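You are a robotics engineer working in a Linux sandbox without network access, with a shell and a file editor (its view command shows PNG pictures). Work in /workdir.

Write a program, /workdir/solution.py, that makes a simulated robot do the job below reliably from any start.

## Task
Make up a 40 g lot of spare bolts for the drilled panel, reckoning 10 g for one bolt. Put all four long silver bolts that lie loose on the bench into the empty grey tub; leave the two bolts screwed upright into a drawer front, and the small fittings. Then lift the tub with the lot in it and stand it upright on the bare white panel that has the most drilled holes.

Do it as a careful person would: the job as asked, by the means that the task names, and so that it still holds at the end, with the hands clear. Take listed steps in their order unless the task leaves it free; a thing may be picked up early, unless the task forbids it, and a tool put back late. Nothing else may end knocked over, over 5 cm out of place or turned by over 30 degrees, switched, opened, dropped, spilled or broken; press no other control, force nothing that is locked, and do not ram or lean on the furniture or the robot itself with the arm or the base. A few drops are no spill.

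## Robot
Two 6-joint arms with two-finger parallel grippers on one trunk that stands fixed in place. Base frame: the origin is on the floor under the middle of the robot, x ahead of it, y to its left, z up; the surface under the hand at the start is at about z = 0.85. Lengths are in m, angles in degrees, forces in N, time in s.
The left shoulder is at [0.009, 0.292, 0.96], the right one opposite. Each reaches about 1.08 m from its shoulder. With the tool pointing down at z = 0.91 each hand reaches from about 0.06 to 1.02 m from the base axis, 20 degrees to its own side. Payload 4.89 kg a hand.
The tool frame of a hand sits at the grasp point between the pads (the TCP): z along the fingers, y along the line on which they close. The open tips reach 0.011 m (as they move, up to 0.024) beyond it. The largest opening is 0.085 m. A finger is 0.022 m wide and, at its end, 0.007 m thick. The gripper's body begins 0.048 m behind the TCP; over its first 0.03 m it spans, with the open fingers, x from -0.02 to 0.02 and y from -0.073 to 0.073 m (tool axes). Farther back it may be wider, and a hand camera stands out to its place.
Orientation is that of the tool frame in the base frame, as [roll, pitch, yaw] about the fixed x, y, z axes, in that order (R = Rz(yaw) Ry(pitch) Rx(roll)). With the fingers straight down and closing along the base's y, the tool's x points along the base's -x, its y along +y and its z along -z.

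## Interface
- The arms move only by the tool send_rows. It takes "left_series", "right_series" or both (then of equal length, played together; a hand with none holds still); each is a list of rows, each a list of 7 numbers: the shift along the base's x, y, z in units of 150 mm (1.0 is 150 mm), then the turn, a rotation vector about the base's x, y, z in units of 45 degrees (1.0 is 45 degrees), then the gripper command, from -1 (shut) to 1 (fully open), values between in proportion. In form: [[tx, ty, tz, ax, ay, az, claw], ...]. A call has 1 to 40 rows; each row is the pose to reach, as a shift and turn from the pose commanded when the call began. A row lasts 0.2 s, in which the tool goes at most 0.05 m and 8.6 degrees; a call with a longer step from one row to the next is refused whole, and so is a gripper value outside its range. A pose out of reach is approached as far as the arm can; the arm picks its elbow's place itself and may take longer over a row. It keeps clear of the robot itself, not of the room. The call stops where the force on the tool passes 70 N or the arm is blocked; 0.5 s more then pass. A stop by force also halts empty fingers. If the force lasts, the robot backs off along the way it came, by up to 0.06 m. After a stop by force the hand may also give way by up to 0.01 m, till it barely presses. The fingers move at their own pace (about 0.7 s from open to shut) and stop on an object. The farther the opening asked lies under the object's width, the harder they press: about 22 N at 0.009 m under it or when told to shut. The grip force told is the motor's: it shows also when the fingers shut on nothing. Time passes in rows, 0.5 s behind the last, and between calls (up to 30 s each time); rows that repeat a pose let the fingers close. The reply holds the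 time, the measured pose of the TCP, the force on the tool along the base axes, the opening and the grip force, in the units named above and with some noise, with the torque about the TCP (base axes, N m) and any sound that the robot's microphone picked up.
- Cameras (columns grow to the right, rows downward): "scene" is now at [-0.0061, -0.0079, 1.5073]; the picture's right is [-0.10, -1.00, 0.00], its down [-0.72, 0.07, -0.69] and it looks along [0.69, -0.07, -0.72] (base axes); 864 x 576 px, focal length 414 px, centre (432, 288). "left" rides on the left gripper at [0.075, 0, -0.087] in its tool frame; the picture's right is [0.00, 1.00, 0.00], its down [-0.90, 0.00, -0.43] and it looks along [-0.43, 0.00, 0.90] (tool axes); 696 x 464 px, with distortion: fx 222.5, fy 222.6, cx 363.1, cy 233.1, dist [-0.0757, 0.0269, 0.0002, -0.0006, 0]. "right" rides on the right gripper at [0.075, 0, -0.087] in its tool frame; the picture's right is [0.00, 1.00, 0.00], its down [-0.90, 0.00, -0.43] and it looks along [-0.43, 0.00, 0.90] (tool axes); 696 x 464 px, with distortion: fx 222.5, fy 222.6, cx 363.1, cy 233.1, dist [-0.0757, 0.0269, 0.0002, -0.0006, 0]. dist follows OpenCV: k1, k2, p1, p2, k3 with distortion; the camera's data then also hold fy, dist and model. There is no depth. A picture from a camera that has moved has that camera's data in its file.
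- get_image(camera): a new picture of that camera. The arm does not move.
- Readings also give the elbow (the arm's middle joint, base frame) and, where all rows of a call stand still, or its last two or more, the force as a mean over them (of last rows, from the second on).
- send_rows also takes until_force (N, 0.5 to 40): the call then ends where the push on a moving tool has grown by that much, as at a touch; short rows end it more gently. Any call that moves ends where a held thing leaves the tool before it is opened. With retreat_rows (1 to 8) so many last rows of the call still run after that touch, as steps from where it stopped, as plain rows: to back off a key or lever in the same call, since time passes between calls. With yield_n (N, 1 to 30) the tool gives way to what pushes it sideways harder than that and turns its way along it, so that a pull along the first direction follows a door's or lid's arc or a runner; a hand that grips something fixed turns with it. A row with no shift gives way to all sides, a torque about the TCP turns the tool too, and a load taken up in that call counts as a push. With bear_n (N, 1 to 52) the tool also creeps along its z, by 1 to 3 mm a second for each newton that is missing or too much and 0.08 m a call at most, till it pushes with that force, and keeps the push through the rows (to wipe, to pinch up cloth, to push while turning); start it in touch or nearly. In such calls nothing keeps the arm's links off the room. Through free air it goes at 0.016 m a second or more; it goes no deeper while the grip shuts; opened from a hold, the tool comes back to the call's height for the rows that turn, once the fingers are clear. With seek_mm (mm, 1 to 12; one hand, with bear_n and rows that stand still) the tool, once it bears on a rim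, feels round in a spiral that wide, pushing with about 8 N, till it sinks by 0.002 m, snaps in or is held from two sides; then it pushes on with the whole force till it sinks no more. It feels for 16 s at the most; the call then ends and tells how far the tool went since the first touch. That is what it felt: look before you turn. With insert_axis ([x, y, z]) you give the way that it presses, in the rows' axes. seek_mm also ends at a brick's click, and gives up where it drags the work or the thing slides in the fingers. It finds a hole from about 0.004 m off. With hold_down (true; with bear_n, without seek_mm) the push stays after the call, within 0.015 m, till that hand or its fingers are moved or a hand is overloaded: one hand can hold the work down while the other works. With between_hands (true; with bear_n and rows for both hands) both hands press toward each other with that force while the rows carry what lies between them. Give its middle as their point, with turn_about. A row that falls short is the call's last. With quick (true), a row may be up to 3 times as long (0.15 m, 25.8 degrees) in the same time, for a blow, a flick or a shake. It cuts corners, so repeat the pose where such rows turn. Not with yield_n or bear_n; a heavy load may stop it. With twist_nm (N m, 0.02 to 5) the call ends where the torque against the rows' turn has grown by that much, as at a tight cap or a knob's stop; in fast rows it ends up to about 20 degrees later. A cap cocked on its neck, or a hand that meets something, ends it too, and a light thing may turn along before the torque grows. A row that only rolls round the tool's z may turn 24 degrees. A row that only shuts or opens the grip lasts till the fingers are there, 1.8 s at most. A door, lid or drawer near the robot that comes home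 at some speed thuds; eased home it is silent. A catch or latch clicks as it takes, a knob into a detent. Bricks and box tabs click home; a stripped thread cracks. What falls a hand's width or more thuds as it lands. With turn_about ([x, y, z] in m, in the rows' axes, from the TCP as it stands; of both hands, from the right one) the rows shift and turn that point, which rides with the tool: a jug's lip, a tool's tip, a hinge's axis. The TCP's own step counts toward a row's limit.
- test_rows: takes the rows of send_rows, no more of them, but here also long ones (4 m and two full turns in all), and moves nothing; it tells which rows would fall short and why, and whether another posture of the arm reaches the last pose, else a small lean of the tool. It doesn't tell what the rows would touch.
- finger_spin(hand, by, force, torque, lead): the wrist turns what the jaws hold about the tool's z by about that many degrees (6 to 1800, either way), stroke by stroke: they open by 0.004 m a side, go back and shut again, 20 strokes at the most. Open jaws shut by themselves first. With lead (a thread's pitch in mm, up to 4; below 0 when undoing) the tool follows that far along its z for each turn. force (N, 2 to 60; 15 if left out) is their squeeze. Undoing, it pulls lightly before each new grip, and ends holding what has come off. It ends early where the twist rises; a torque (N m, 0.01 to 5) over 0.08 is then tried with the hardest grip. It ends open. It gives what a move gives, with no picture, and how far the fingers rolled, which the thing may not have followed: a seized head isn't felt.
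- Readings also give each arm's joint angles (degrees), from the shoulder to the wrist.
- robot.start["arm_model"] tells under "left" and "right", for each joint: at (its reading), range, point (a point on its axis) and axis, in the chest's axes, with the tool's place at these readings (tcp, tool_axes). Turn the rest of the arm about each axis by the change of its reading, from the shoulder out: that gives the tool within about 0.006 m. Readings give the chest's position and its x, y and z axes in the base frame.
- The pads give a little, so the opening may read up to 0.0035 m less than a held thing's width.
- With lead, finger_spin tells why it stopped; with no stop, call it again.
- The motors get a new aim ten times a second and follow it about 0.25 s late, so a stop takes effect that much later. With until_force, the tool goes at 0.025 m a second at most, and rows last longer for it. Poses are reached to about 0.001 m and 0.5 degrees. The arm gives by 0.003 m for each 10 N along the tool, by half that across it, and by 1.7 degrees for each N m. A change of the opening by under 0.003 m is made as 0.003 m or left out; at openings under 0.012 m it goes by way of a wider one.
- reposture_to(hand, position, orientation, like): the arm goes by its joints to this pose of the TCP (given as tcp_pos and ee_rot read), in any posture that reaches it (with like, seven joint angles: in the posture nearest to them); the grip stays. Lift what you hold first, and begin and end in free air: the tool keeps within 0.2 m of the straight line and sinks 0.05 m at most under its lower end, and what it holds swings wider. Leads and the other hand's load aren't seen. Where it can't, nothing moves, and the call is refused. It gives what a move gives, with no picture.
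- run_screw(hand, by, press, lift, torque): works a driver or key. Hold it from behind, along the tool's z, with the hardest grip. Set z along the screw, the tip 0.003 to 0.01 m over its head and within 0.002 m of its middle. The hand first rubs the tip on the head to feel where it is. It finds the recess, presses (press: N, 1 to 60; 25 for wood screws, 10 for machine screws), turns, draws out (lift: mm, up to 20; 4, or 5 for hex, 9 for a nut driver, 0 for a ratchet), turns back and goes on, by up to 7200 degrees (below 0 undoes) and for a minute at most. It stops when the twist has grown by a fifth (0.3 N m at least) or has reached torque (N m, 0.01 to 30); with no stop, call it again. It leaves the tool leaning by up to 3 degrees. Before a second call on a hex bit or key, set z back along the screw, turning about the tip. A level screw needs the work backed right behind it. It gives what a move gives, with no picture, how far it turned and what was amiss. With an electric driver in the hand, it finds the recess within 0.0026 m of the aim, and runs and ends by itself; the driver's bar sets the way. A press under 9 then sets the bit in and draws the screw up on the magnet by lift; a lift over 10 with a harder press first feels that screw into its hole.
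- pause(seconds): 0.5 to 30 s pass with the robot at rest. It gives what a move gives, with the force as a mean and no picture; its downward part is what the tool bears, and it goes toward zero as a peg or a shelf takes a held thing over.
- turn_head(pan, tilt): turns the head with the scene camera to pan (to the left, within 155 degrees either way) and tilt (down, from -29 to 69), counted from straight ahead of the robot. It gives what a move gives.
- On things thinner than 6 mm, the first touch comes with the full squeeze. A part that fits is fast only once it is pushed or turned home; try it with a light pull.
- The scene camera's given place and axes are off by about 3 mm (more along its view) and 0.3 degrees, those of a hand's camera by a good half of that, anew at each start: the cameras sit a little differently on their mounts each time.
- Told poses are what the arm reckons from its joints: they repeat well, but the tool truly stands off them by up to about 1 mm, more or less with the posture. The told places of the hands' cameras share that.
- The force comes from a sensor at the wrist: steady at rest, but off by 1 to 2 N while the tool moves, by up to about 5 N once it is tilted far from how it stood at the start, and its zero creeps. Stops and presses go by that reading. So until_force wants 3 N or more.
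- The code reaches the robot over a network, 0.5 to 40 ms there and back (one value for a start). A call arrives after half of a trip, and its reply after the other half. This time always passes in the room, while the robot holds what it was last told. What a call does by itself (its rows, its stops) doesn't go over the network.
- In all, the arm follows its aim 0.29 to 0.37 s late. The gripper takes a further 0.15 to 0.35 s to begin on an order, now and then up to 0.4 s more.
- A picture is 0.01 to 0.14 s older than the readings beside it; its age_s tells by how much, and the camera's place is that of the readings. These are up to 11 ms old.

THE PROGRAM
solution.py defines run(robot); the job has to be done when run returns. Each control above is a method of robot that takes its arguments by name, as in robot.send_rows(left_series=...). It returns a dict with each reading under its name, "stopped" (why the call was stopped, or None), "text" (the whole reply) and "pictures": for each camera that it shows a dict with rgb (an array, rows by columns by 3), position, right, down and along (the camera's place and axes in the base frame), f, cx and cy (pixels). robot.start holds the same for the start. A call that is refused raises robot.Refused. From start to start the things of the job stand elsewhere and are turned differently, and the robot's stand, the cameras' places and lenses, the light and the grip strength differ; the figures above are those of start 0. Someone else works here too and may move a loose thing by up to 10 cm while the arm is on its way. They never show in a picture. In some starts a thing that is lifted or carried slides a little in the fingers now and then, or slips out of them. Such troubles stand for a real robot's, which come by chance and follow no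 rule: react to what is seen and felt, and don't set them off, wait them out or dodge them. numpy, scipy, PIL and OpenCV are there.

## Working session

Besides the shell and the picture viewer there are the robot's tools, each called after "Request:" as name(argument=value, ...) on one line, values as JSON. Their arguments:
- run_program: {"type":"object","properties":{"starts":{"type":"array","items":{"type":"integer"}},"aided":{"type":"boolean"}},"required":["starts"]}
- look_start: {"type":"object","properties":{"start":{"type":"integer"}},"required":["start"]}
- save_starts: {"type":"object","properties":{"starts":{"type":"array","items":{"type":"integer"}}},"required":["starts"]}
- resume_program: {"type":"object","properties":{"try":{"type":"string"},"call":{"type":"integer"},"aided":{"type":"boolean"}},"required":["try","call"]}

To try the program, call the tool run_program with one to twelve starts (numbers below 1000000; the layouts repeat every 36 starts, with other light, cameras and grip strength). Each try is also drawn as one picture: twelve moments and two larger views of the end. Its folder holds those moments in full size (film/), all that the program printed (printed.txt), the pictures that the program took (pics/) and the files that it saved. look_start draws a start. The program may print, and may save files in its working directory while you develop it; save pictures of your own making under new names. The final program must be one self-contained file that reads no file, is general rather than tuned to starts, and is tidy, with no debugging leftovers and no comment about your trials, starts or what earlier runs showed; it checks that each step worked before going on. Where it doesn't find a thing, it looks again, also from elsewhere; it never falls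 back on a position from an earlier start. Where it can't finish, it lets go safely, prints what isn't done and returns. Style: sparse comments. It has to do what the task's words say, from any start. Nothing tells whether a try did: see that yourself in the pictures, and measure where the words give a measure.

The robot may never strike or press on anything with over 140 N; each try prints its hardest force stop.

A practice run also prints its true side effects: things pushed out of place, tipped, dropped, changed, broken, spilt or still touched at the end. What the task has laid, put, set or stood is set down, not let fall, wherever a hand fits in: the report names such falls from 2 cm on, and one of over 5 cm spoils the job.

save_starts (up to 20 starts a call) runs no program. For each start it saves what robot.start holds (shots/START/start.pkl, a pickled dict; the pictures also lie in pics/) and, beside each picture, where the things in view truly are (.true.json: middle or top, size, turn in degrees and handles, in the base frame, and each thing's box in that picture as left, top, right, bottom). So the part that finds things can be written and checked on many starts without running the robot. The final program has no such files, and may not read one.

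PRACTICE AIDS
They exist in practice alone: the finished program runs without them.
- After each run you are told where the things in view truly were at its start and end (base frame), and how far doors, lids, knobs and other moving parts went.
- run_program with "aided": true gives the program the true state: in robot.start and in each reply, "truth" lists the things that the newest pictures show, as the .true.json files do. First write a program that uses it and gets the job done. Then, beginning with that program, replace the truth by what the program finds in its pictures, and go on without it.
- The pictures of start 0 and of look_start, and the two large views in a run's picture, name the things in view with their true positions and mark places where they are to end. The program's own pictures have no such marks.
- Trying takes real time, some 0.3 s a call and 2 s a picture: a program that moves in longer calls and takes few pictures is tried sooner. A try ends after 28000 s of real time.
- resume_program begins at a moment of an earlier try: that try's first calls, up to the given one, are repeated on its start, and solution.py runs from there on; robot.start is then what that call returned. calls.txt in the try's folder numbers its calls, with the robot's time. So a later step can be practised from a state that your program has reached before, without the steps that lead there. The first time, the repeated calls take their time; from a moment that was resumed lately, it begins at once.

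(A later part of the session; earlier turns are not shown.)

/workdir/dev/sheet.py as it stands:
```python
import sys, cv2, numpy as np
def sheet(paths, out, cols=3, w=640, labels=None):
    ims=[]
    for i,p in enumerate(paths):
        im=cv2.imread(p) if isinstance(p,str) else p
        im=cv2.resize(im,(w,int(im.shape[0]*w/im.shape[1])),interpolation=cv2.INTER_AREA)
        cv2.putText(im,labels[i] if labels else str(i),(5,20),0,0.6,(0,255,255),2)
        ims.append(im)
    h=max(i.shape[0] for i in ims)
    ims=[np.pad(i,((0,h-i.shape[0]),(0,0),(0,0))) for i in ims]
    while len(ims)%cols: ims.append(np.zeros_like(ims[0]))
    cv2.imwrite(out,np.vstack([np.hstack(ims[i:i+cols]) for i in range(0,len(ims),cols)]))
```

```bash
cd /workdir && cat dev/verify.py | head -30; python dev/verify.py 'runs/029_start1[45][489]' 4; ls -d runs/029_start1[45][489]
```

```text
import sys,glob,json,os; sys.path.insert(0,'dev'); sys.path.insert(0,'.')
import numpy as np, cv2
from sheet import sheet
import main as M
def load(p):
    j=json.load(open(p[:-4]+'.json')); j['rgb']=cv2.imread(p)[...,::-1]; return j
ims=[];lab=[]
for d in sorted(glob.glob(sys.argv[1]),key=lambda s:int(s.split('start')[1])):
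    ps=[p for p in sorted(glob.glob(d+'/pics/*.png')) if 'scene' not in p and not os.path.basename(p).startswith('000')]
    got=[]
    for p in ps[::-1]:
        j=load(p)
        try: v=M.View(j)
        except Exception as e: continue
        if v.position[2]>1.16: continue
        f=M.find_tub(v,(M.BENCH,M.PANEL_TOP))
        if f and M.apart(f[0],v.position)<0.06:
            pl=M.Plan(v,f[0],0.05,f[1]+0.008,0.00033)
            im=np.clip(pl.rgb,0,255)[...,::-1]
            core=im[100:200,100:200]; im=np.clip(im*(150/np.percentile(core,90)),0,255).astype(np.uint8)
            got.append((im,os.path.basename(p)[:-4]))
            if len(got)==2: break
    for im,n in got[::-1]:
        ims.append(np.ascontiguousarray(im)); lab.append(d.split('_start')[1]+' '+n)
sheet(ims,'dev/s1.png',cols=int(sys.argv[2]) if len(sys.argv)>2 else 4,w=300,labels=lab)
runs/029_start144
runs/029_start148
runs/029_start149
runs/029_start154
```

View /workdir/dev/s1.png

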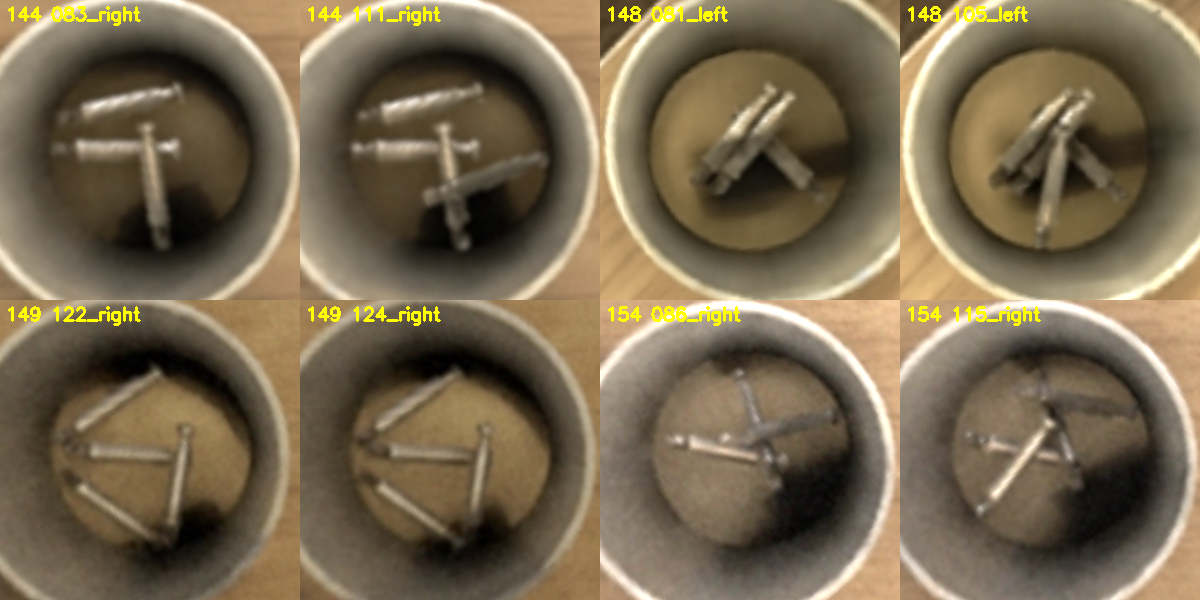

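Request:
run_program(starts=[156,157,158,159,160,161,162,163,164,165,166,167])

```text
start 156: the program ran to its end; ended at 211 s after 115 calls; force stops 0; side effects: none; picture: runs/030_start156/film.png
truly, at the start (base frame, m): spare cam bolt middle [0.6, -0.138, 0.853], turned 180.0 degrees; glue tub middle [0.719, 0.011, 0.893], turned -98.0 degrees; spare cam bolt middle [0.692, -0.221, 0.853], turned -140.0 degrees; spare cam bolt middle [0.588, 0.148, 0.853], turned -80.0 degrees; spare cam bolt middle [0.7, 0.222, 0.853], turned 180.0 degrees; drilled panel middle [0.646, -0.408, 0.857], turned -148.0 degrees
truly, at the end (base frame, m): spare cam bolt middle [0.646, -0.425, 0.875], turned -86.0 degrees; glue tub middle [0.647, -0.408, 0.908], turned -133.0 degrees; spare cam bolt middle [0.641, -0.401, 0.877], turned -147.0 degrees; spare cam bolt middle [0.654, -0.412, 0.872], turned 60.0 degrees; spare cam bolt middle [0.641, -0.42, 0.875], turned 95.0 degrees; drilled panel middle [0.646, -0.408, 0.857], turned -148.0 degrees
truly, parts that move: side panel runner roller turns from 0 (shut) to 360 (open) degrees: 0 at the start, 0 to 0 on the way, 0 at the end; right bench drawer slides from 0 (shut) to 380 (open) mm: 0 at the start, 0 to 0 on the way, 0 at the end; screwdriver bit turns from 0 (shut) to 360 (open) degrees: 0 at the start, 0 to 0 on the way, 0 at the end
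Done: the tub with the four bolts stands on the drilled panel.

start 157: the program ran to its end; ended at 209 s after 126 calls; force stops 0; side effects: none; picture: runs/030_start157/film.png
truly, at the start (base frame, m): spare cam bolt middle [0.592, 0.327, 0.853], turned -135.0 degrees; glue tub middle [0.453, 0.496, 0.893], turned 53.0 degrees; spare cam bolt middle [0.716, 0.334, 0.853], turned -95.0 degrees; spare cam bolt middle [0.382, 0.521, 0.853], turned -35.0 degrees; spare cam bolt middle [0.409, 0.652, 0.853], turned -135.0 degrees; drilled panel middle [0.916, 0.323, 0.857], turned 128.0 degrees
truly, at the end (base frame, m): glue tub middle [0.914, 0.322, 0.908], turned 26.0 degrees; spare cam bolt middle [0.917, 0.315, 0.878], turned 115.0 degrees; spare cam bolt middle [0.914, 0.334, 0.878], turned -73.0 degrees; spare cam bolt middle [0.921, 0.319, 0.872], turned -166.0 degrees; drilled panel middle [0.916, 0.323, 0.857], turned 128.0 degrees
truly, parts that move: side panel runner roller turns from 0 (shut) to 360 (open) degrees: 0 at the start, 0 to 0 on the way, 0 at the end; right bench drawer slides from 0 (shut) to 380 (open) mm: 0 at the start, 0 to 0 on the way, 0 at the end; screwdriver bit turns from 0 (shut) to 360 (open) degrees: 0 at the start, 0 to 0 on the way, 0 at the end; clutch collar turns from 0 (shut) to 315 (open) degrees: 315 at the start, 315 to 315 on the way, 315 at the end
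Done: the tub with the four bolts stands on the drilled panel.

start 158: the program ran to its end; ended at 215 s after 129 calls; force stops 0; side effects: none; picture: runs/030_start158/film.png
truly, at the start (base frame, m): spare cam bolt middle [0.557, 0.362, 0.853], turned -135.0 degrees; glue tub middle [0.486, 0.472, 0.893], turned 52.0 degrees; spare cam bolt middle [0.347, 0.556, 0.853], turned -35.0 degrees; spare cam bolt middle [0.373, 0.687, 0.853], turned -135.0 degrees; drilled panel middle [0.897, 0.255, 0.857], turned -105.0 degrees; inspection sticker middle [0.678, 0.557, 0.862], turned -38.0 degrees
truly, at the end (base frame, m): spare cam bolt middle [0.899, 0.245, 0.872], turned -3.0 degrees; glue tub middle [0.896, 0.253, 0.908], turned 26.0 degrees; spare cam bolt middle [0.919, 0.258, 0.879], turned -167.0 degrees; spare cam bolt middle [0.909, 0.255, 0.876], turned -98.0 degrees; spare cam bolt middle [0.896, 0.262, 0.877], turned -113.0 degrees; drilled panel middle [0.897, 0.255, 0.857], turned -105.0 degrees
truly, parts that move: side panel runner roller turns from 0 (shut) to 360 (open) degrees: 0 at the start, 0 to 0 on the way, 0 at the end; right bench drawer slides from 0 (shut) to 380 (open) mm: 0 at the start, 0 to 0 on the way, 0 at the end; screwdriver bit turns from 0 (shut) to 360 (open) degrees: 0 at the start, 0 to 0 on the way, 0 at the end; clutch collar turns from 0 (shut) to 315 (open) degrees: 315 at the start, 315 to 315 on the way, 315 at the end; screwdriver trigger slides from 0 (shut) to 7 (open) mm: -0 at the start, -0 to -0 on the way, -0 at the end
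Done: the tub with the four bolts stands on the drilled panel.

start 159: the program ran to its end; ended at 204 s after 117 calls; force stops 0; side effects: none; picture: runs/030_start159/film.png
truly, at the start (base frame, m): spare cam bolt middle [0.6, -0.188, 0.853], turned -180.0 degrees; glue tub middle [0.545, 0.015, 0.893], turned 162.0 degrees; spare cam bolt middle [0.692, -0.271, 0.853], turned -140.0 degrees; spare cam bolt middle [0.588, 0.098, 0.853], turned -80.0 degrees; spare cam bolt middle [0.7, 0.172, 0.853], turned -180.0 degrees; drilled panel middle [0.65, -0.387, 0.857], turned -1.0 degrees
truly, at the end (base frame, m): spare cam bolt middle [0.637, -0.372, 0.872], turned 117.0 degrees; glue tub middle [0.65, -0.385, 0.908], turned 122.0 degrees; spare cam bolt middle [0.671, -0.392, 0.874], turned -14.0 degrees; spare cam bolt middle [0.65, -0.4, 0.872], turned -125.0 degrees; spare cam bolt middle [0.65, -0.393, 0.877], turned 141.0 degrees; drilled panel middle [0.65, -0.387, 0.857], turned -1.0 degrees
truly, parts that move: side panel runner roller turns from 0 (shut) to 360 (open) degrees: 0 at the start, 0 to 0 on the way, 0 at the end; right bench drawer slides from 0 (shut) to 380 (open) mm: 0 at the start, 0 to 0 on the way, 0 at the end; screwdriver bit turns from 0 (shut) to 360 (open) degrees: 0 at the start, 0 to 0 on the way, 0 at the end; clutch collar turns from 0 (shut) to 315 (open) degrees: 315 at the start, 315 to 315 on the way, 315 at the end; screwdriver trigger slides from 0 (shut) to 7 (open) mm: -0 at the start, -0 to -0 on the way, -0 at the end
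Done: the tub with the four bolts stands on the drilled panel.

start 160: the program ran to its end; ended at 220 s after 124 calls; force stops 0; side effects: none; picture: runs/030_start160/film.png
truly, at the start (base frame, m): spare cam bolt middle [0.6, -0.188, 0.853], turned 180.0 degrees; glue tub middle [0.719, 0.014, 0.893], turned -86.0 degrees; spare cam bolt middle [0.692, -0.271, 0.853], turned -140.0 degrees; spare cam bolt middle [0.588, 0.098, 0.853], turned -80.0 degrees; spare cam bolt middle [0.7, 0.172, 0.853], turned 180.0 degrees; drilled panel middle [0.854, -0.415, 0.857], turned 112.0 degrees
truly, at the end (base frame, m): spare cam bolt middle [0.847, -0.404, 0.876], turned -12.0 degrees; glue tub middle [0.852, -0.414, 0.908], turned -112.0 degrees; spare cam bolt middle [0.859, -0.425, 0.875], turned -150.0 degrees; spare cam bolt middle [0.842, -0.414, 0.872], turned -89.0 degrees; spare cam bolt middle [0.872, -0.417, 0.872], turned -1.0 degrees; drilled panel middle [0.854, -0.415, 0.857], turned 112.0 degrees
truly, parts that move: side panel runner roller turns from 0 (shut) to 360 (open) degrees: 0 at the start, 0 to 0 on the way, 0 at the end; right bench drawer slides from 0 (shut) to 380 (open) mm: 0 at the start, 0 to 0 on the way, 0 at the end; clutch collar turns from 0 (shut) to 315 (open) degrees: 315 at the start, 315 to 315 on the way, 315 at the end; screwdriver bit turns from 0 (shut) to 360 (open) degrees: 0 at the start, 0 to 0 on the way, 0 at the end
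Done: the tub with the four bolts stands on the drilled panel.

start 161: the program ran to its end; ended at 211 s after 122 calls; force stops 0; side effects: none; picture: runs/030_start161/film.png
truly, at the start (base frame, m): spare cam bolt middle [0.6, -0.138, 0.853], turned 180.0 degrees; glue tub middle [0.595, 0.061, 0.893], turned -100.0 degrees; spare cam bolt middle [0.692, -0.221, 0.853], turned -140.0 degrees; spare cam bolt middle [0.588, 0.148, 0.853], turned -80.0 degrees; spare cam bolt middle [0.7, 0.222, 0.853], turned 180.0 degrees; drilled panel middle [0.742, -0.397, 0.857], turned 24.0 degrees; side panel runner roller middle [0.818, 0.214, 0.868], turned to 0.0 degrees (shut 0.0, open 360.0); drawer runner middle [0.821, 0.35, 0.867], turned -91.0 degrees
truly, at the end (base frame, m): spare cam bolt middle [0.752, -0.396, 0.876], turned 164.0 degrees; glue tub middle [0.741, -0.397, 0.908], turned -140.0 degrees; spare cam bolt middle [0.736, -0.408, 0.876], turned 166.0 degrees; spare cam bolt middle [0.744, -0.4, 0.872], turned 59.0 degrees; spare cam bolt middle [0.727, -0.406, 0.875], turned 150.0 degrees; drilled panel middle [0.742, -0.397, 0.857], turned 24.0 degrees
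truly, parts that move: side panel runner roller turns from 0 (shut) to 360 (open) degrees: 0 at the start, 0 to 0 on the way, 0 at the end; right bench drawer slides from 0 (shut) to 380 (open) mm: 0 at the start, 0 to 0 on the way, 0 at the end; screwdriver bit turns from 0 (shut) to 360 (open) degrees: 0 at the start, 0 to 0 on the way, 0 at the end; clutch collar turns from 0 (shut) to 315 (open) degrees: 315 at the start, 315 to 315 on the way, 315 at the end
Done: the tub with the four bolts stands on the drilled panel.

start 162: the program ran to its end; ended at 208 s after 123 calls; force stops 0; side effects: none; picture: runs/030_start162/film.png
truly, at the start (base frame, m): spare cam bolt middle [0.6, -0.188, 0.853], turned -180.0 degrees; glue tub middle [0.56, -0.007, 0.893], turned 141.0 degrees; spare cam bolt middle [0.692, -0.271, 0.853], turned -140.0 degrees; spare cam bolt middle [0.588, 0.098, 0.853], turned -80.0 degrees; spare cam bolt middle [0.7, 0.172, 0.853], turned -180.0 degrees; drilled panel middle [0.676, -0.466, 0.857], turned 84.0 degrees
truly, at the end (base frame, m): glue tub middle [0.676, -0.463, 0.908], turned 97.0 degrees; spare cam bolt middle [0.679, -0.464, 0.872], turned 74.0 degrees; spare cam bolt middle [0.686, -0.458, 0.876], turned 163.0 degrees; drilled panel middle [0.676, -0.466, 0.857], turned 84.0 degrees
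truly, parts that move: right bench drawer slides from 0 (shut) to 380 (open) mm: 0 at the start, 0 to 0 on the way, 0 at the end; side panel runner roller turns from 0 (shut) to 360 (open) degrees: 0 at the start, 0 to 0 on the way, 0 at the end; screwdriver bit turns from 0 (shut) to 360 (open) degrees: 0 at the start, 0 to 0 on the way, 0 at the end; clutch collar turns from 0 (shut) to 315 (open) degrees: 315 at the start, 315 to 315 on the way, 315 at the end
Done: the tub with the four bolts stands on the drilled panel.

start 163: the program ran to its end; ended at 210 s after 116 calls; force stops 0; side effects: none; picture: runs/030_start163/film.png
truly, at the start (base frame, m): spare cam bolt middle [0.6, -0.188, 0.853], turned 180.0 degrees; glue tub middle [0.621, -0.042, 0.893], turned 110.0 degrees; spare cam bolt middle [0.692, -0.271, 0.853], turned -140.0 degrees; spare cam bolt middle [0.588, 0.098, 0.853], turned -80.0 degrees; spare cam bolt middle [0.7, 0.172, 0.853], turned 180.0 degrees; drilled panel middle [0.767, -0.488, 0.857], turned 56.0 degrees
truly, at the end (base frame, m): glue tub middle [0.767, -0.487, 0.908], turned 68.0 degrees; spare cam bolt middle [0.758, -0.495, 0.876], turned 111.0 degrees; drilled panel middle [0.767, -0.488, 0.857], turned 56.0 degrees
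truly, parts that move: right bench drawer slides from 0 (shut) to 380 (open) mm: 0 at the start, 0 to 0 on the way, 0 at the end; side panel runner roller turns from 0 (shut) to 360 (open) degrees: 0 at the start, 0 to 0 on the way, 0 at the end
Done: the tub with the four bolts stands on the drilled panel.

start 164: the program ran to its end; ended at 197 s after 116 calls; force stops 0; side effects: none; picture: runs/030_start164/film.png
truly, at the start (base frame, m): spare cam bolt middle [0.6, -0.188, 0.853], turned 180.0 degrees; glue tub middle [0.634, -0.009, 0.893], turned 45.0 degrees; spare cam bolt middle [0.692, -0.271, 0.853], turned -140.0 degrees; spare cam bolt middle [0.588, 0.098, 0.853], turned -80.0 degrees; spare cam bolt middle [0.7, 0.172, 0.853], turned 180.0 degrees; drilled panel middle [0.657, -0.462, 0.857], turned 79.0 degrees
truly, at the end (base frame, m): glue tub middle [0.656, -0.461, 0.908], turned 5.0 degrees; spare cam bolt middle [0.656, -0.45, 0.877], turned -46.0 degrees; drilled panel middle [0.657, -0.462, 0.857], turned 79.0 degrees
truly, parts that move: right bench drawer slides from 0 (shut) to 380 (open) mm: 0 at the start, 0 to 0 on the way, 0 at the end; side panel runner roller turns from 0 (shut) to 360 (open) degrees: 0 at the start, 0 to 0 on the way, 0 at the end; screwdriver bit turns from 0 (shut) to 360 (open) degrees: 0 at the start, 0 to 0 on the way, 0 at the end; clutch collar turns from 0 (shut) to 315 (open) degrees: 315 at the start, 315 to 315 on the way, 315 at the end
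Done: the tub with the four bolts stands on the drilled panel.

start 165: the program ran to its end; ended at 185 s after 111 calls; force stops 0; side effects: none; picture: runs/030_start165/film.png
truly, at the start (base frame, m): spare cam bolt middle [0.6, -0.188, 0.853], turned 180.0 degrees; glue tub middle [0.683, -0.1, 0.893], turned -148.0 degrees; spare cam bolt middle [0.692, -0.271, 0.853], turned -140.0 degrees; spare cam bolt middle [0.588, 0.098, 0.853], turned -80.0 degrees; spare cam bolt middle [0.7, 0.172, 0.853], turned 180.0 degrees; drilled panel middle [0.766, -0.491, 0.857], turned 131.0 degrees
truly, at the end (base frame, m): glue tub middle [0.766, -0.491, 0.908], turned 180.0 degrees; spare cam bolt middle [0.764, -0.504, 0.876], turned 71.0 degrees; spare cam bolt middle [0.777, -0.489, 0.876], turned -146.0 degrees; spare cam bolt middle [0.783, -0.507, 0.877], turned -44.0 degrees; drilled panel middle [0.766, -0.491, 0.857], turned 131.0 degrees
truly, parts that move: right bench drawer slides from 0 (shut) to 380 (open) mm: 0 at the start, 0 to 0 on the way, 0 at the end; side panel runner roller turns from 0 (shut) to 360 (open) degrees: 0 at the start, 0 to 0 on the way, 0 at the end
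Done: the tub with the four bolts stands on the drilled panel.

start 166: the program ran to its end; ended at 205 s after 118 calls; force stops 0; side effects: none; picture: runs/030_start166/film.png
truly, at the start (base frame, m): spare cam bolt middle [0.6, -0.188, 0.853], turned -180.0 degrees; glue tub middle [0.597, -0.056, 0.893], turned 83.0 degrees; spare cam bolt middle [0.692, -0.271, 0.853], turned -140.0 degrees; spare cam bolt middle [0.588, 0.098, 0.853], turned -80.0 degrees; spare cam bolt middle [0.7, 0.172, 0.853], turned -180.0 degrees; drilled panel middle [0.714, -0.498, 0.857], turned 92.0 degrees
truly, at the end (base frame, m): glue tub middle [0.714, -0.497, 0.908], turned 43.0 degrees; spare cam bolt middle [0.724, -0.498, 0.876], turned 47.0 degrees; spare cam bolt middle [0.731, -0.515, 0.876], turned -50.0 degrees; drilled panel middle [0.714, -0.498, 0.857], turned 92.0 degrees
truly, parts that move: right bench drawer slides from 0 (shut) to 380 (open) mm: 0 at the start, 0 to 0 on the way, 0 at the end; side panel runner roller turns from 0 (shut) to 360 (open) degrees: 0 at the start, 0 to 0 on the way, 0 at the end; screwdriver bit turns from 0 (shut) to 360 (open) degrees: 0 at the start, 0 to 0 on the way, 0 at the end; clutch collar turns from 0 (shut) to 315 (open) degrees: 315 at the start, 315 to 315 on the way, 315 at the end
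Done: the tub with the four bolts stands on the drilled panel.

start 167: the program ran to its end; ended at 200 s after 112 calls; force stops 0; side effects: none; picture: runs/030_start167/film.png
truly, at the start (base frame, m): spare cam bolt middle [0.6, -0.138, 0.853], turned 180.0 degrees; glue tub middle [0.696, 0.072, 0.893], turned 179.0 degrees; spare cam bolt middle [0.692, -0.221, 0.853], turned -140.0 degrees; spare cam bolt middle [0.588, 0.148, 0.853], turned -80.0 degrees; spare cam bolt middle [0.7, 0.222, 0.853], turned 180.0 degrees; drilled panel middle [0.792, -0.333, 0.857], turned -8.0 degrees
truly, at the end (base frame, m): spare cam bolt middle [0.8, -0.338, 0.872], turned 158.0 degrees; glue tub middle [0.79, -0.331, 0.908], turned 151.0 degrees; spare cam bolt middle [0.785, -0.343, 0.875], turned -2.0 degrees; spare cam bolt middle [0.778, -0.33, 0.872], turned -83.0 degrees; spare cam bolt middle [0.806, -0.341, 0.872], turned -19.0 degrees; drilled panel middle [0.792, -0.333, 0.857], turned -8.0 degrees
truly, parts that move: side panel runner roller turns from 0 (shut) to 360 (open) degrees: 0 at the start, 0 to 0 on the way, 0 at the end; right bench drawer slides from 0 (shut) to 380 (open) mm: 0 at the start, 0 to 0 on the way, 0 at the end; screwdriver bit turns from 0 (shut) to 360 (open) degrees: 0 at the start, 0 to 0 on the way, 0 at the end; clutch collar turns from 0 (shut) to 315 (open) degrees: 315 at the start, 315 to 315 on the way, 315 at the end
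Done: the tub with the four bolts stands on the drilled panel.
```

```bash
cd /workdir && cmp solution.py dev/main.py && cmp solution.py dev/v4.py; ls runs | tail -30; cat dev/verify.py
```

```text
027_start132
027_start133
028_start134
028_start135
028_start136
028_start137
029_start144
029_start145
029_start146
029_start147
029_start148
029_start149
029_start150
029_start151
029_start152
029_start153
029_start154
029_start155
030_start156
030_start157
030_start158
030_start159
030_start160
030_start161
030_start162
030_start163
030_start164
030_start165
030_start166
030_start167
import sys,glob,json,os; sys.path.insert(0,'dev'); sys.path.insert(0,'.')
import numpy as np, cv2
from sheet import sheet
import main as M
def load(p):
    j=json.load(open(p[:-4]+'.json')); j['rgb']=cv2.imread(p)[...,::-1]; return j
ims=[];lab=[]
for d in sorted(glob.glob(sys.argv[1]),key=lambda s:int(s.split('start')[1])):
    ps=[p for p in sorted(glob.glob(d+'/pics/*.png')) if 'scene' not in p and not os.path.basename(p).startswith('000')]
    got=[]
    for p in ps[::-1]:
        j=load(p)
        try: v=M.View(j)
        except Exception as e: continue
        if v.position[2]>1.16: continue
        f=M.find_tub(v,(M.BENCH,M.PANEL_TOP))
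        if f and M.apart(f[0],v.position)<0.06:
            pl=M.Plan(v,f[0],0.05,f[1]+0.008,0.00033)
            im=np.clip(pl.rgb,0,255)[...,::-1]
            core=im[100:200,100:200]; im=np.clip(im*(150/np.percentile(core,90)),0,255).astype(np.uint8)
            got.append((im,os.path.basename(p)[:-4]))
            if len(got)==2: break
    for im,n in got[::-1]:
        ims.append(np.ascontiguousarray(im)); lab.append(d.split('_start')[1]+' '+n)
sheet(ims,'dev/s1.png',cols=int(sys.argv[2]) if len(sys.argv)>2 else 4,w=300,labels=lab)
```

```bash
cd /workdir && wc -l solution.py && sed -n 1,400p solution.py
```

```text
1075 solution.py
"""Put the four loose bolts into the grey tub, then stand the tub on the panel with the most holes.

Hand poses are (position, yaw, tilt). At yaw 0 and tilt 0 the fingers point down and the
hand camera is on the robot's side; a positive tilt leans the hand so that the camera is on top.
"""
from contextlib import suppress
from dataclasses import dataclass
from itertools import product

import cv2
import numpy as np
from scipy import ndimage, optimize
from scipy.spatial.transform import Rotation

LOT = 4
BENCH = 0.85
BOLT_LENGTH, BOLT_LEVEL = 0.043, BENCH + 0.003
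TUB_R, TUB_H, RIM_R = 0.038, 0.085, 0.037
PANEL_HALF, PANEL_TOP = np.array([0.14, 0.0625]), BENCH + 0.015
PLAIN, CREDIBLE, FAINT = 0.7, 1.15, 1.8  # bounds on the doubt that a thing is a bolt

OPEN = 0.085
TIP = 0.024  # shut fingertips beyond the TCP
MOUNT = np.array([0.075, 0, -0.087])
MOUNT_AXES = np.array([[0, 1, 0], [-0.9026, 0, -0.4305], [-0.4305, 0, 0.9026]])

TRAVEL, LOOKOUT = 1.01, 1.06
STRETCH = 0.805  # shoulder to the end of the forearm, with the elbow still a little bent
STANDOFF = 0.07
BOLT_OPENING, RELEASE_OPENING, TUB_SQUEEZE = 0.02, 0.011, 0.06
RELEASE_DEPTH = 0.019  # TCP under the rim; any deeper and the finger links meet it
TUB_GRIP_HEIGHT, TUB_LIFT = 0.065, 0.042
ATTEMPTS = 24


class Mishap(Exception):
    """A step went wrong in a way that another attempt may mend."""


class Unfinished(Exception):
    """The job cannot be completed."""


# ---------------------------------------------------------------- geometry

def wrap(angle):
    return (angle + 180) % 360 - 180


def unit(angle):
    a = np.radians(angle)
    return np.stack([np.cos(a), np.sin(a)], -1)


def frame(angle):
    return unit(np.array([angle, angle + 90]))


def heading(v):
    return np.degrees(np.arctan2(v[1], v[0]))


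def at(xy, z):
    xy = np.asarray(xy, float)[..., :2]
    return np.concatenate([xy, np.full(xy.shape[:-1] + (1,), z)], -1)


def apart(a, b):
    return np.linalg.norm(np.asarray(a)[..., :2] - np.asarray(b)[..., :2], axis=-1)


def lattice(xs, ys):
    return np.stack(np.meshgrid(xs, ys, indexing="ij"), -1)


def tool(yaw, tilt=0):
    return Rotation.from_euler("ZY", [yaw, 180 + tilt], degrees=True).as_matrix()


def tip_reach(opening):
    return TIP - 0.013 * (opening / OPEN) ** 2.3


def gripper_parts(opening):
    """Convex pieces of the gripper, as corner points in the tool frame."""
    y, tip = opening / 2, tip_reach(opening)
    pad = [*product([-0.012, 0.012], [y - 0.001, y + 0.009], [tip + 0.001]),
           *product([-0.014, 0.014], [y - 0.001, y + 0.017], [tip - 0.04])]
    links = [*product([-0.014, 0.014], [y - 0.001, y + 0.032], [tip - 0.044, tip - 0.055]),
             *product([-0.02, 0.02], [0.006, 0.075], [-0.07, -0.085])]
    body = [*product([-0.03, 0.03], [-0.045, 0.045], [-0.062, -0.08])]
    return [np.array(body)] + [np.array(part) * [1, side, 1] for part in (pad, links) for side in (1, -1)]


def hand_envelope(opening):
    """Points that fill the hand's outline, in the tool frame."""
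    back, y = np.arange(0, 0.171, 0.005), opening / 2
    wide = np.interp(back, [0, 0.035, 0.05, 0.085, 0.11, 0.12], [y + 0.008, y + 0.014, y + 0.034, 0.07, 0.07, 0.045])
    deep = np.interp(back, [0.04, 0.05, 0.085, 0.09], [0.011, 0.02, 0.02, 0.038])
    share = lattice(np.linspace(-1, 1, 5), np.linspace(-1, 1, 9)).reshape(-1, 2)
    body = [at(share * [d, w], TIP - b) for b, d, w in zip(back, deep, wide)]
    box = [at(share * [0.01, 0.017] - [0.047, 0], z) for z in np.arange(-0.125, -0.079, 0.005)]  # opposite the camera
    return np.vstack(body + box)


# ---------------------------------------------------------------- pictures

def tones(rgb):
    """Log brightness, and warmth (red over blue), which is high on wood and low on metal and paint."""
    logs = np.log(np.asarray(rgb, np.float32) + 8)
    return logs.mean(-1), logs[..., 0] - logs[..., 2]


class View:
    """One picture with its camera. Given the finger opening, the hand's own gripper is masked out."""

    def __init__(self, picture, opening=None):
        self.rgb = np.asarray(picture["rgb"], np.float32)
        self.position = np.array(picture["position"], float)
        self.axes = np.array([picture[key] for key in ("right", "down", "along")], float)
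        self.focal = np.array([picture["f"], picture.get("fy", picture["f"])])
        self.centre = np.array([picture["cx"], picture["cy"]]) - 0.5
        self.dist = np.array(picture.get("dist", np.zeros(5)), float)
        self.clear = np.ones(self.rgb.shape[:2], np.uint8)
        if opening is not None:
            for part in gripper_parts(opening):
                self.hide(self.on_hand(np.linspace(part[:, None], part[None], 5)), 3)
        self.wood = self.wood_tones()

    def lens(self, local):
        depth = np.maximum(local[..., 2], 1e-3)
        x, y = local[..., 0] / depth, local[..., 1] / depth
        k1, k2, p1, p2, k3 = self.dist
        r2 = x * x + y * y
        gain = 1 + r2 * (k1 + r2 * (k2 + r2 * k3))
        u = x * gain + 2 * p1 * x * y + p2 * (r2 + 2 * x * x)
        v = y * gain + p1 * (r2 + 2 * y * y) + 2 * p2 * x * y
        pixels = np.stack([u, v], -1) * self.focal + self.centre
        pixels[(local[..., 2] < 1e-3) | (r2 > 9)] = -1e4
        return pixels.astype(np.float32)

    def project(self, points):
        return self.lens((points - self.position) @ self.axes.T)

    def on_hand(self, points):
        return self.lens((points - MOUNT) @ MOUNT_AXES.T)

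    def hide(self, pixels, margin):
        pixels = pixels[pixels[..., 0] > -1e4]
        if len(pixels) > 2:
            hull = cv2.convexHull(np.round(pixels).astype(np.int32))
            cv2.fillConvexPoly(self.clear, hull, 0)
            cv2.polylines(self.clear, [hull], True, 0, 2 * margin)

    def hide_tub(self, xy, foot):
        ring = xy + (TUB_R + 0.003) * unit(np.arange(0, 360, 10))
        self.hide(self.project(np.array([at(ring, z) for z in foot + np.linspace(0, TUB_H, 4)])), 2)

    def sample(self, points):
        """Colours at a 2-d array of world points, and whether each is in view."""
        pixels = self.project(points)
        colours = cv2.remap(self.rgb, pixels, None, cv2.INTER_LINEAR, borderMode=cv2.BORDER_REPLICATE)
        return colours, cv2.remap(self.clear, pixels, None, cv2.INTER_NEAREST) > 0

    def shows(self, xy, z, radius):
        return self.sample(at(xy + radius * unit(np.arange(0, 360, 20))[None], z))[1].all()

    def ground(self, z):
        """Middle and half width of the part of the level z that the picture shows well."""
        height = self.position[2] - z
        ahead = self.axes[2, :2] / max(-self.axes[2, 2], 0.5)
        return self.position[:2] + 0.8 * height * ahead, float(np.clip(1.4 * height, 0.2, 0.8))

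    def grain(self, xy, z):
        """Width of one pixel at this place."""
        return np.linalg.norm(at(xy, z) - self.position) / self.focal[0]

    def wood_tones(self):
        centre, half = self.ground(BENCH)
        plan = Plan(self, centre, half, BENCH, half / 60)
        light, warmth = plan.light[plan.seen], plan.warmth[plan.seen]
        key = warmth + 0.3 * light
        low, high = np.percentile(key, [85, 97])
        lit = (key >= low) & (key <= high)
        return np.median(light[lit]), np.median(warmth[lit])

    def whiteness(self, light, warmth):
        """About 0 on wood, lit or shaded, and about 1 on white paint."""
        return (0.5 * (light - self.wood[0]) + self.wood[1] - warmth) / 0.45

    def side_offset(self, opening):
        """How far a hand camera sits right of its told place, from the mirror symmetry of the fingers."""
        patch = lattice(opening / 2 + np.arange(-0.012, 0.02, 0.0005),
                        tip_reach(opening) + np.arange(-0.03, 0.003, 0.001))

        def edges(side, shift):
            points = np.insert(patch * [side, 1] - [shift, 0], 0, 0.011, axis=-1)
            light = tones(cv2.remap(self.rgb, self.on_hand(points), None, cv2.INTER_LINEAR))[0]
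            return np.tanh(ndimage.gaussian_filter(light, 1, order=(1, 0)) / 0.1)

        return max(np.arange(-0.006, 0.006, 0.0002), key=lambda shift: (edges(1, shift) * edges(-1, shift)).sum())


class Plan:
    """A view redrawn from straight above, true to scale at the height z."""

    def __init__(self, view, centre, half, z, step):
        ticks = np.arange(-round(half / step), round(half / step) + 1) * step
        self.xy, self.step = lattice(ticks, ticks) + centre[:2], step
        self.rgb, self.seen = view.sample(at(self.xy, z))
        self.seen &= apart(self.xy, view.position) < 2.1 * (view.position[2] - z)
        self.light, self.warmth = tones(self.rgb)

    def cells(self, length):
        return 2 * int(length / self.step / 2) + 1

    def read(self, layer, xy):
        index = np.moveaxis((xy - self.xy[0, 0]) / self.step, -1, 0)
        return ndimage.map_coordinates(layer, index, output=float, order=1)

    def peaks(self, score, least, spacing):
        tops = (score >= ndimage.maximum_filter(score, self.cells(spacing))) & (score > least)
        return sorted(map(tuple, np.argwhere(tops)), key=lambda cell: -score[cell])


# ---------------------------------------------------------------- finding the tub

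def fit_rim(view, guess, z):
    """Middle and radius of the bright rim near a guess, and the share of the rim in view that keeps to it."""
    rays, pitch = unit(np.arange(0, 360, 5)), 0.0004
    circle, grain = np.array([*guess, RIM_R]), view.grain(guess, z)
    inset = round(max(0.003, 1.8 * grain) / pitch)
    for span in (0.007, 0.004):
        radii = circle[2] + np.arange(-span - inset * pitch, span + inset * pitch, pitch)
        rings = circle[:2] + rays[:, None] * radii[:, None]
        colours, seen = view.sample(at(rings, z))
        light = ndimage.gaussian_filter(tones(colours)[0], (0.5, 1))
        middle = light[:, inset:-inset]
        rise = middle - light[:, :-2 * inset]
        index = (rise + 0.5 * np.minimum(middle - light[:, 2 * inset:], rise)).argmax(1)
        rows = np.arange(len(rays))
        seen = seen[:, inset:-inset].all(1)
        points = rings[rows, index + inset][seen & (rise[rows, index] > 0.06)]
        if len(points) < 26:
            return circle, 0
        fit = optimize.least_squares(lambda c: apart(points, c) - c[2], circle, loss="cauchy", f_scale=0.0006)
        circle = fit.x
    on_circle = np.abs(fit.fun) < max(0.0012, 0.5 * grain)
    return circle, on_circle.sum() / seen.sum() * (seen.mean() > 0.58)


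def ring_score(plan):
    """For each cell, how well the edges run along a circle of the rim's size round it, bright or dark alike."""
    slopes = [sum(part * ndimage.gaussian_filter(layer, 0.0008 / plan.step, order) / plan.step
                  for part, order in ((1, (1, 0)), (1j, (0, 1)))) for layer in (plan.light, plan.warmth)]
    doubled, power = (ndimage.gaussian_filter(sum(terms), 0.001 / plan.step)
                      for terms in (np.square(slopes), np.abs(slopes) ** 2))
    edges = doubled / (power + 20 ** 2) * plan.seen
    score, count = np.zeros(edges.shape), np.zeros(edges.shape)
    for x, y in unit(np.arange(0, 360, 10)):
        shift = round(-x * RIM_R / plan.step), round(-y * RIM_R / plan.step)
        score += (np.roll(edges, shift, (0, 1)) * complex(x, -y) ** 2).real
        count += np.roll(plan.seen, shift, (0, 1))
    return score / np.maximum(count, 21)


def find_tub(view, feet, near=None):
    """Place of the upright tub and the one of these levels (the likelier first) that it stands on, or None."""
    found = []
    for rank, foot in enumerate(feet):
        z = foot + TUB_H
        centre, half = view.ground(z)
        plan = Plan(view, centre, half, z, float(np.clip(half / 200, 0.001, 0.002)))
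        score = ring_score(plan) * (near is None or apart(plan.xy, near) < 0.16)
        enough = 1.4 if view.grain(centre, z) < 0.0015 else 1.25
        for cell in plan.peaks(score, 0.4, 0.03)[:8]:
            circle, roundness = fit_rim(view, plan.xy[cell], z)
            if score[cell] < min(0.85, enough - roundness) or abs(circle[2] - RIM_R) > 0.003:
                continue
            wall = circle[:2] + 0.029 * unit(np.arange(0, 360, 10))
            wall = wall[plan.read(plan.seen, wall) > 0.5]
            if len(wall) > 10 and np.median(plan.read(plan.warmth, wall)) < view.wood[1] - 0.06:
                cost = abs(circle[2] - RIM_R) - 0.005 * (score[cell] + roundness) + 0.002 * rank
                found.append((cost, circle[:2], foot))
    return min(found, key=lambda tub: tub[0])[1:] if found else None


def rim_surrounds(view, xy, z):
    """Whether the bright rim, with the dark inside within it, shows round fingers that are in the tub."""
    colours, seen = view.sample(at(xy + unit(np.arange(0, 360, 5))[:, None] * [[0.031], [RIM_R + 0.003]], z))
    light = tones(colours)[0][seen.all(1)]
    return len(light) > 3 and np.percentile(light[:, 1] - light[:, 0], 25) > 0.25


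def tub_floor(view, xy, foot):
    """Fine detail on the floor of the tub."""
    plan = Plan(view, xy, 0.034, foot + 0.008, 0.001)
    detail = cv2.GaussianBlur(plan.light, (0, 0), 1) - ndimage.median_filter(plan.light, 19)
    return detail * (apart(plan.xy, xy) < 0.031)


def floor_change(before, after):
    """Area in square millimetres of the detail that has no match nearby in the earlier picture."""
    darkest, brightest = ndimage.minimum_filter(before, 5), ndimage.maximum_filter(before, 5)
    return (np.maximum(after - brightest, darkest - after) > 0.06).sum()


# ---------------------------------------------------------------- finding the bolts

@dataclass(eq=False)
class Bolt:
    xy: np.ndarray
    angle: float
    grain: float
    doubt: float


def oddness(plan, light_step, warmth_step=0.15):
    """How much each cell stands out, as bare metal does, from the ground round it."""
    chequer = 255 * (np.indices(plan.seen.shape).sum(0) % 2)  # leaves a median as it is
    filled = np.where(plan.seen[..., None], plan.rgb, chequer[..., None]).astype(np.uint8)
    ground = tones(cv2.medianBlur(filled, plan.cells(0.024)))
    odd = np.hypot((plan.light - ground[0]) / light_step, np.maximum(ground[1] - plan.warmth, 0) / warmth_step)
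    return np.tanh(odd) * plan.seen


def bar_score(plan, odd, angle):
    """Response to a bolt-sized bar along this angle that has nothing beside or beyond it."""
    size = int(1.42 * len(odd))
    turn = cv2.getRotationMatrix2D(((len(odd) - 1) / 2,) * 2, -angle, 1)
    turn[:, 2] += (size - len(odd)) / 2
    upright = cv2.warpAffine(odd, turn, (size, size))
    piece = cv2.blur(upright, (plan.cells(0.006), plan.cells(0.012)))
    flank = cv2.blur(upright, (plan.cells(0.006), plan.cells(0.04)))

    def pair(layer, distance, axis):
        return [np.roll(layer, round(side * distance / plan.step), axis) for side in (1, -1)]

    body = np.array([piece] + pair(piece, 0.012, 0))
    score = (body.min(0) + body.mean(0)) / 2 - np.max(pair(piece, 0.034, 0) + pair(flank, 0.012, 1), 0)
    return cv2.warpAffine(score, turn, odd.shape, flags=cv2.INTER_LINEAR | cv2.WARP_INVERSE_MAP)


def measure_bolt(view, xy, angle):
    """Refined place and direction of a bar, or None if it isn't wholly in view or not of a bolt's length."""
    plan = Plan(view, xy, 0.055, BOLT_LEVEL, 0.00075)
    odd = oddness(plan, light_step=0.5, warmth_step=0.2)
    along, across = np.arange(-0.036, 0.0361, 0.001), np.arange(-0.012, 0.0121, 0.001)
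    core = np.abs(across) < 0.0035

    def strip(shift, turn):
        return plan.read(odd, xy + shift * unit(angle + 90) + lattice(along, across) @ frame(angle + turn))

    def contrast(change):
        values = strip(*change)[np.abs(along) < 0.019]
        return values[:, core].mean() - 0.5 * values[:, np.abs(across) > 0.0065].mean()

    shift, turn = max(product(np.arange(-0.003, 0.0031, 0.0005), range(-15, 16, 2)), key=contrast)
    profile, half = strip(shift, turn)[:, core].mean(1), len(along) // 2
    for share in (0.5, 0.75):
        total = np.cumsum(profile - share * np.median(profile[np.abs(along) < 0.015]))
        first, last = along[total[:half].argmin()], along[half + total[half:].argmax()]
        if last - first < BOLT_LENGTH + 0.005:
            break
    middle = xy + shift * unit(angle + 90) + unit(angle + turn) * (first + last + 0.001) / 2
    ends = middle + np.outer([-0.5, 0, 0.5], BOLT_LENGTH * unit(angle + turn))
    fits = abs(last - first - BOLT_LENGTH) < 0.008 + 3 * view.grain(xy, BOLT_LEVEL)
    return (middle, angle + turn) if fits and plan.read(plan.seen, ends).min() > 0.5 else None


def doubts(view, xy, angle):
    """How far a bar is from bare metal that lies alone on even wood: on its ground, and on itself."""
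    local = lattice(np.arange(-0.04, 0.0401, 0.001), np.arange(-0.02, 0.0201, 0.001))
    colours, seen = view.sample(at(xy + local @ frame(angle), BOLT_LEVEL))
    light, warmth = tones(colours)
    gap = np.hypot(np.maximum(np.abs(local[..., 0]) - 0.019, 0), local[..., 1])
    ring = (gap > 0.01) & (gap < 0.018)
    if seen[ring].mean() < 0.4:
        return np.inf, np.inf
    lights, warmths, whites = (np.percentile(layer[ring & seen], [10, 50, 90])
                               for layer in (light, warmth, view.whiteness(light, warmth)))
    ground = max(np.ptp(warmths) / 0.2, np.ptp(lights) / 0.75, (whites[2] - whites[1]) / 0.35,
                 (1 - warmths[1] / view.wood[1]) / 0.32, (view.wood[0] - lights[1]) / 0.65,
                 (1 - seen[ring].mean()) / 0.25)
    thirds = [(gap < 0.0045) & (np.abs(local[..., 0] - middle) < 0.005) for middle in (-0.011, 0, 0.011)]
    metal = min(np.percentile(warmths[1] - warmth[third], 80) for third in thirds)
    across, profile = local[0, :, 1], np.median(warmth[np.abs(local[:, 0, 0]) < 0.015], 0)
    flank = min(profile[np.abs(across - side) < 0.0015].mean() for side in (0.008, -0.008))
    slender = flank - profile[np.abs(across) < 0.0035].min()
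    return ground, max(0.14 - metal, 0.12 - slender) / 0.07


def find_bolts(view, allowed, near=None):
    """Bolt-like things on the allowed part of the bench, in the whole picture or close to a place."""
    centre, half = view.ground(BOLT_LEVEL) if near is None else (near, 0.17)
    plan = Plan(view, centre, half, BOLT_LEVEL, float(np.clip(half / 250, 0.001, 0.002)))
    odd = oddness(plan, light_step=0.25 if near is None else 0.6)  # close by, the hand casts hard shadows
    angles = np.arange(0, 180, 12)
    scores = np.array([bar_score(plan, odd, angle) for angle in angles])
    best, bolts = scores.max(0), []
```

```bash
cd /workdir && python dev/verify.py 'runs/030_start1[56][2-7]' 4 && ls -la dev/s1.png
```

```text
-rw-r--r-- 1 agent agent 1638349 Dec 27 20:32 dev/s1.png
```

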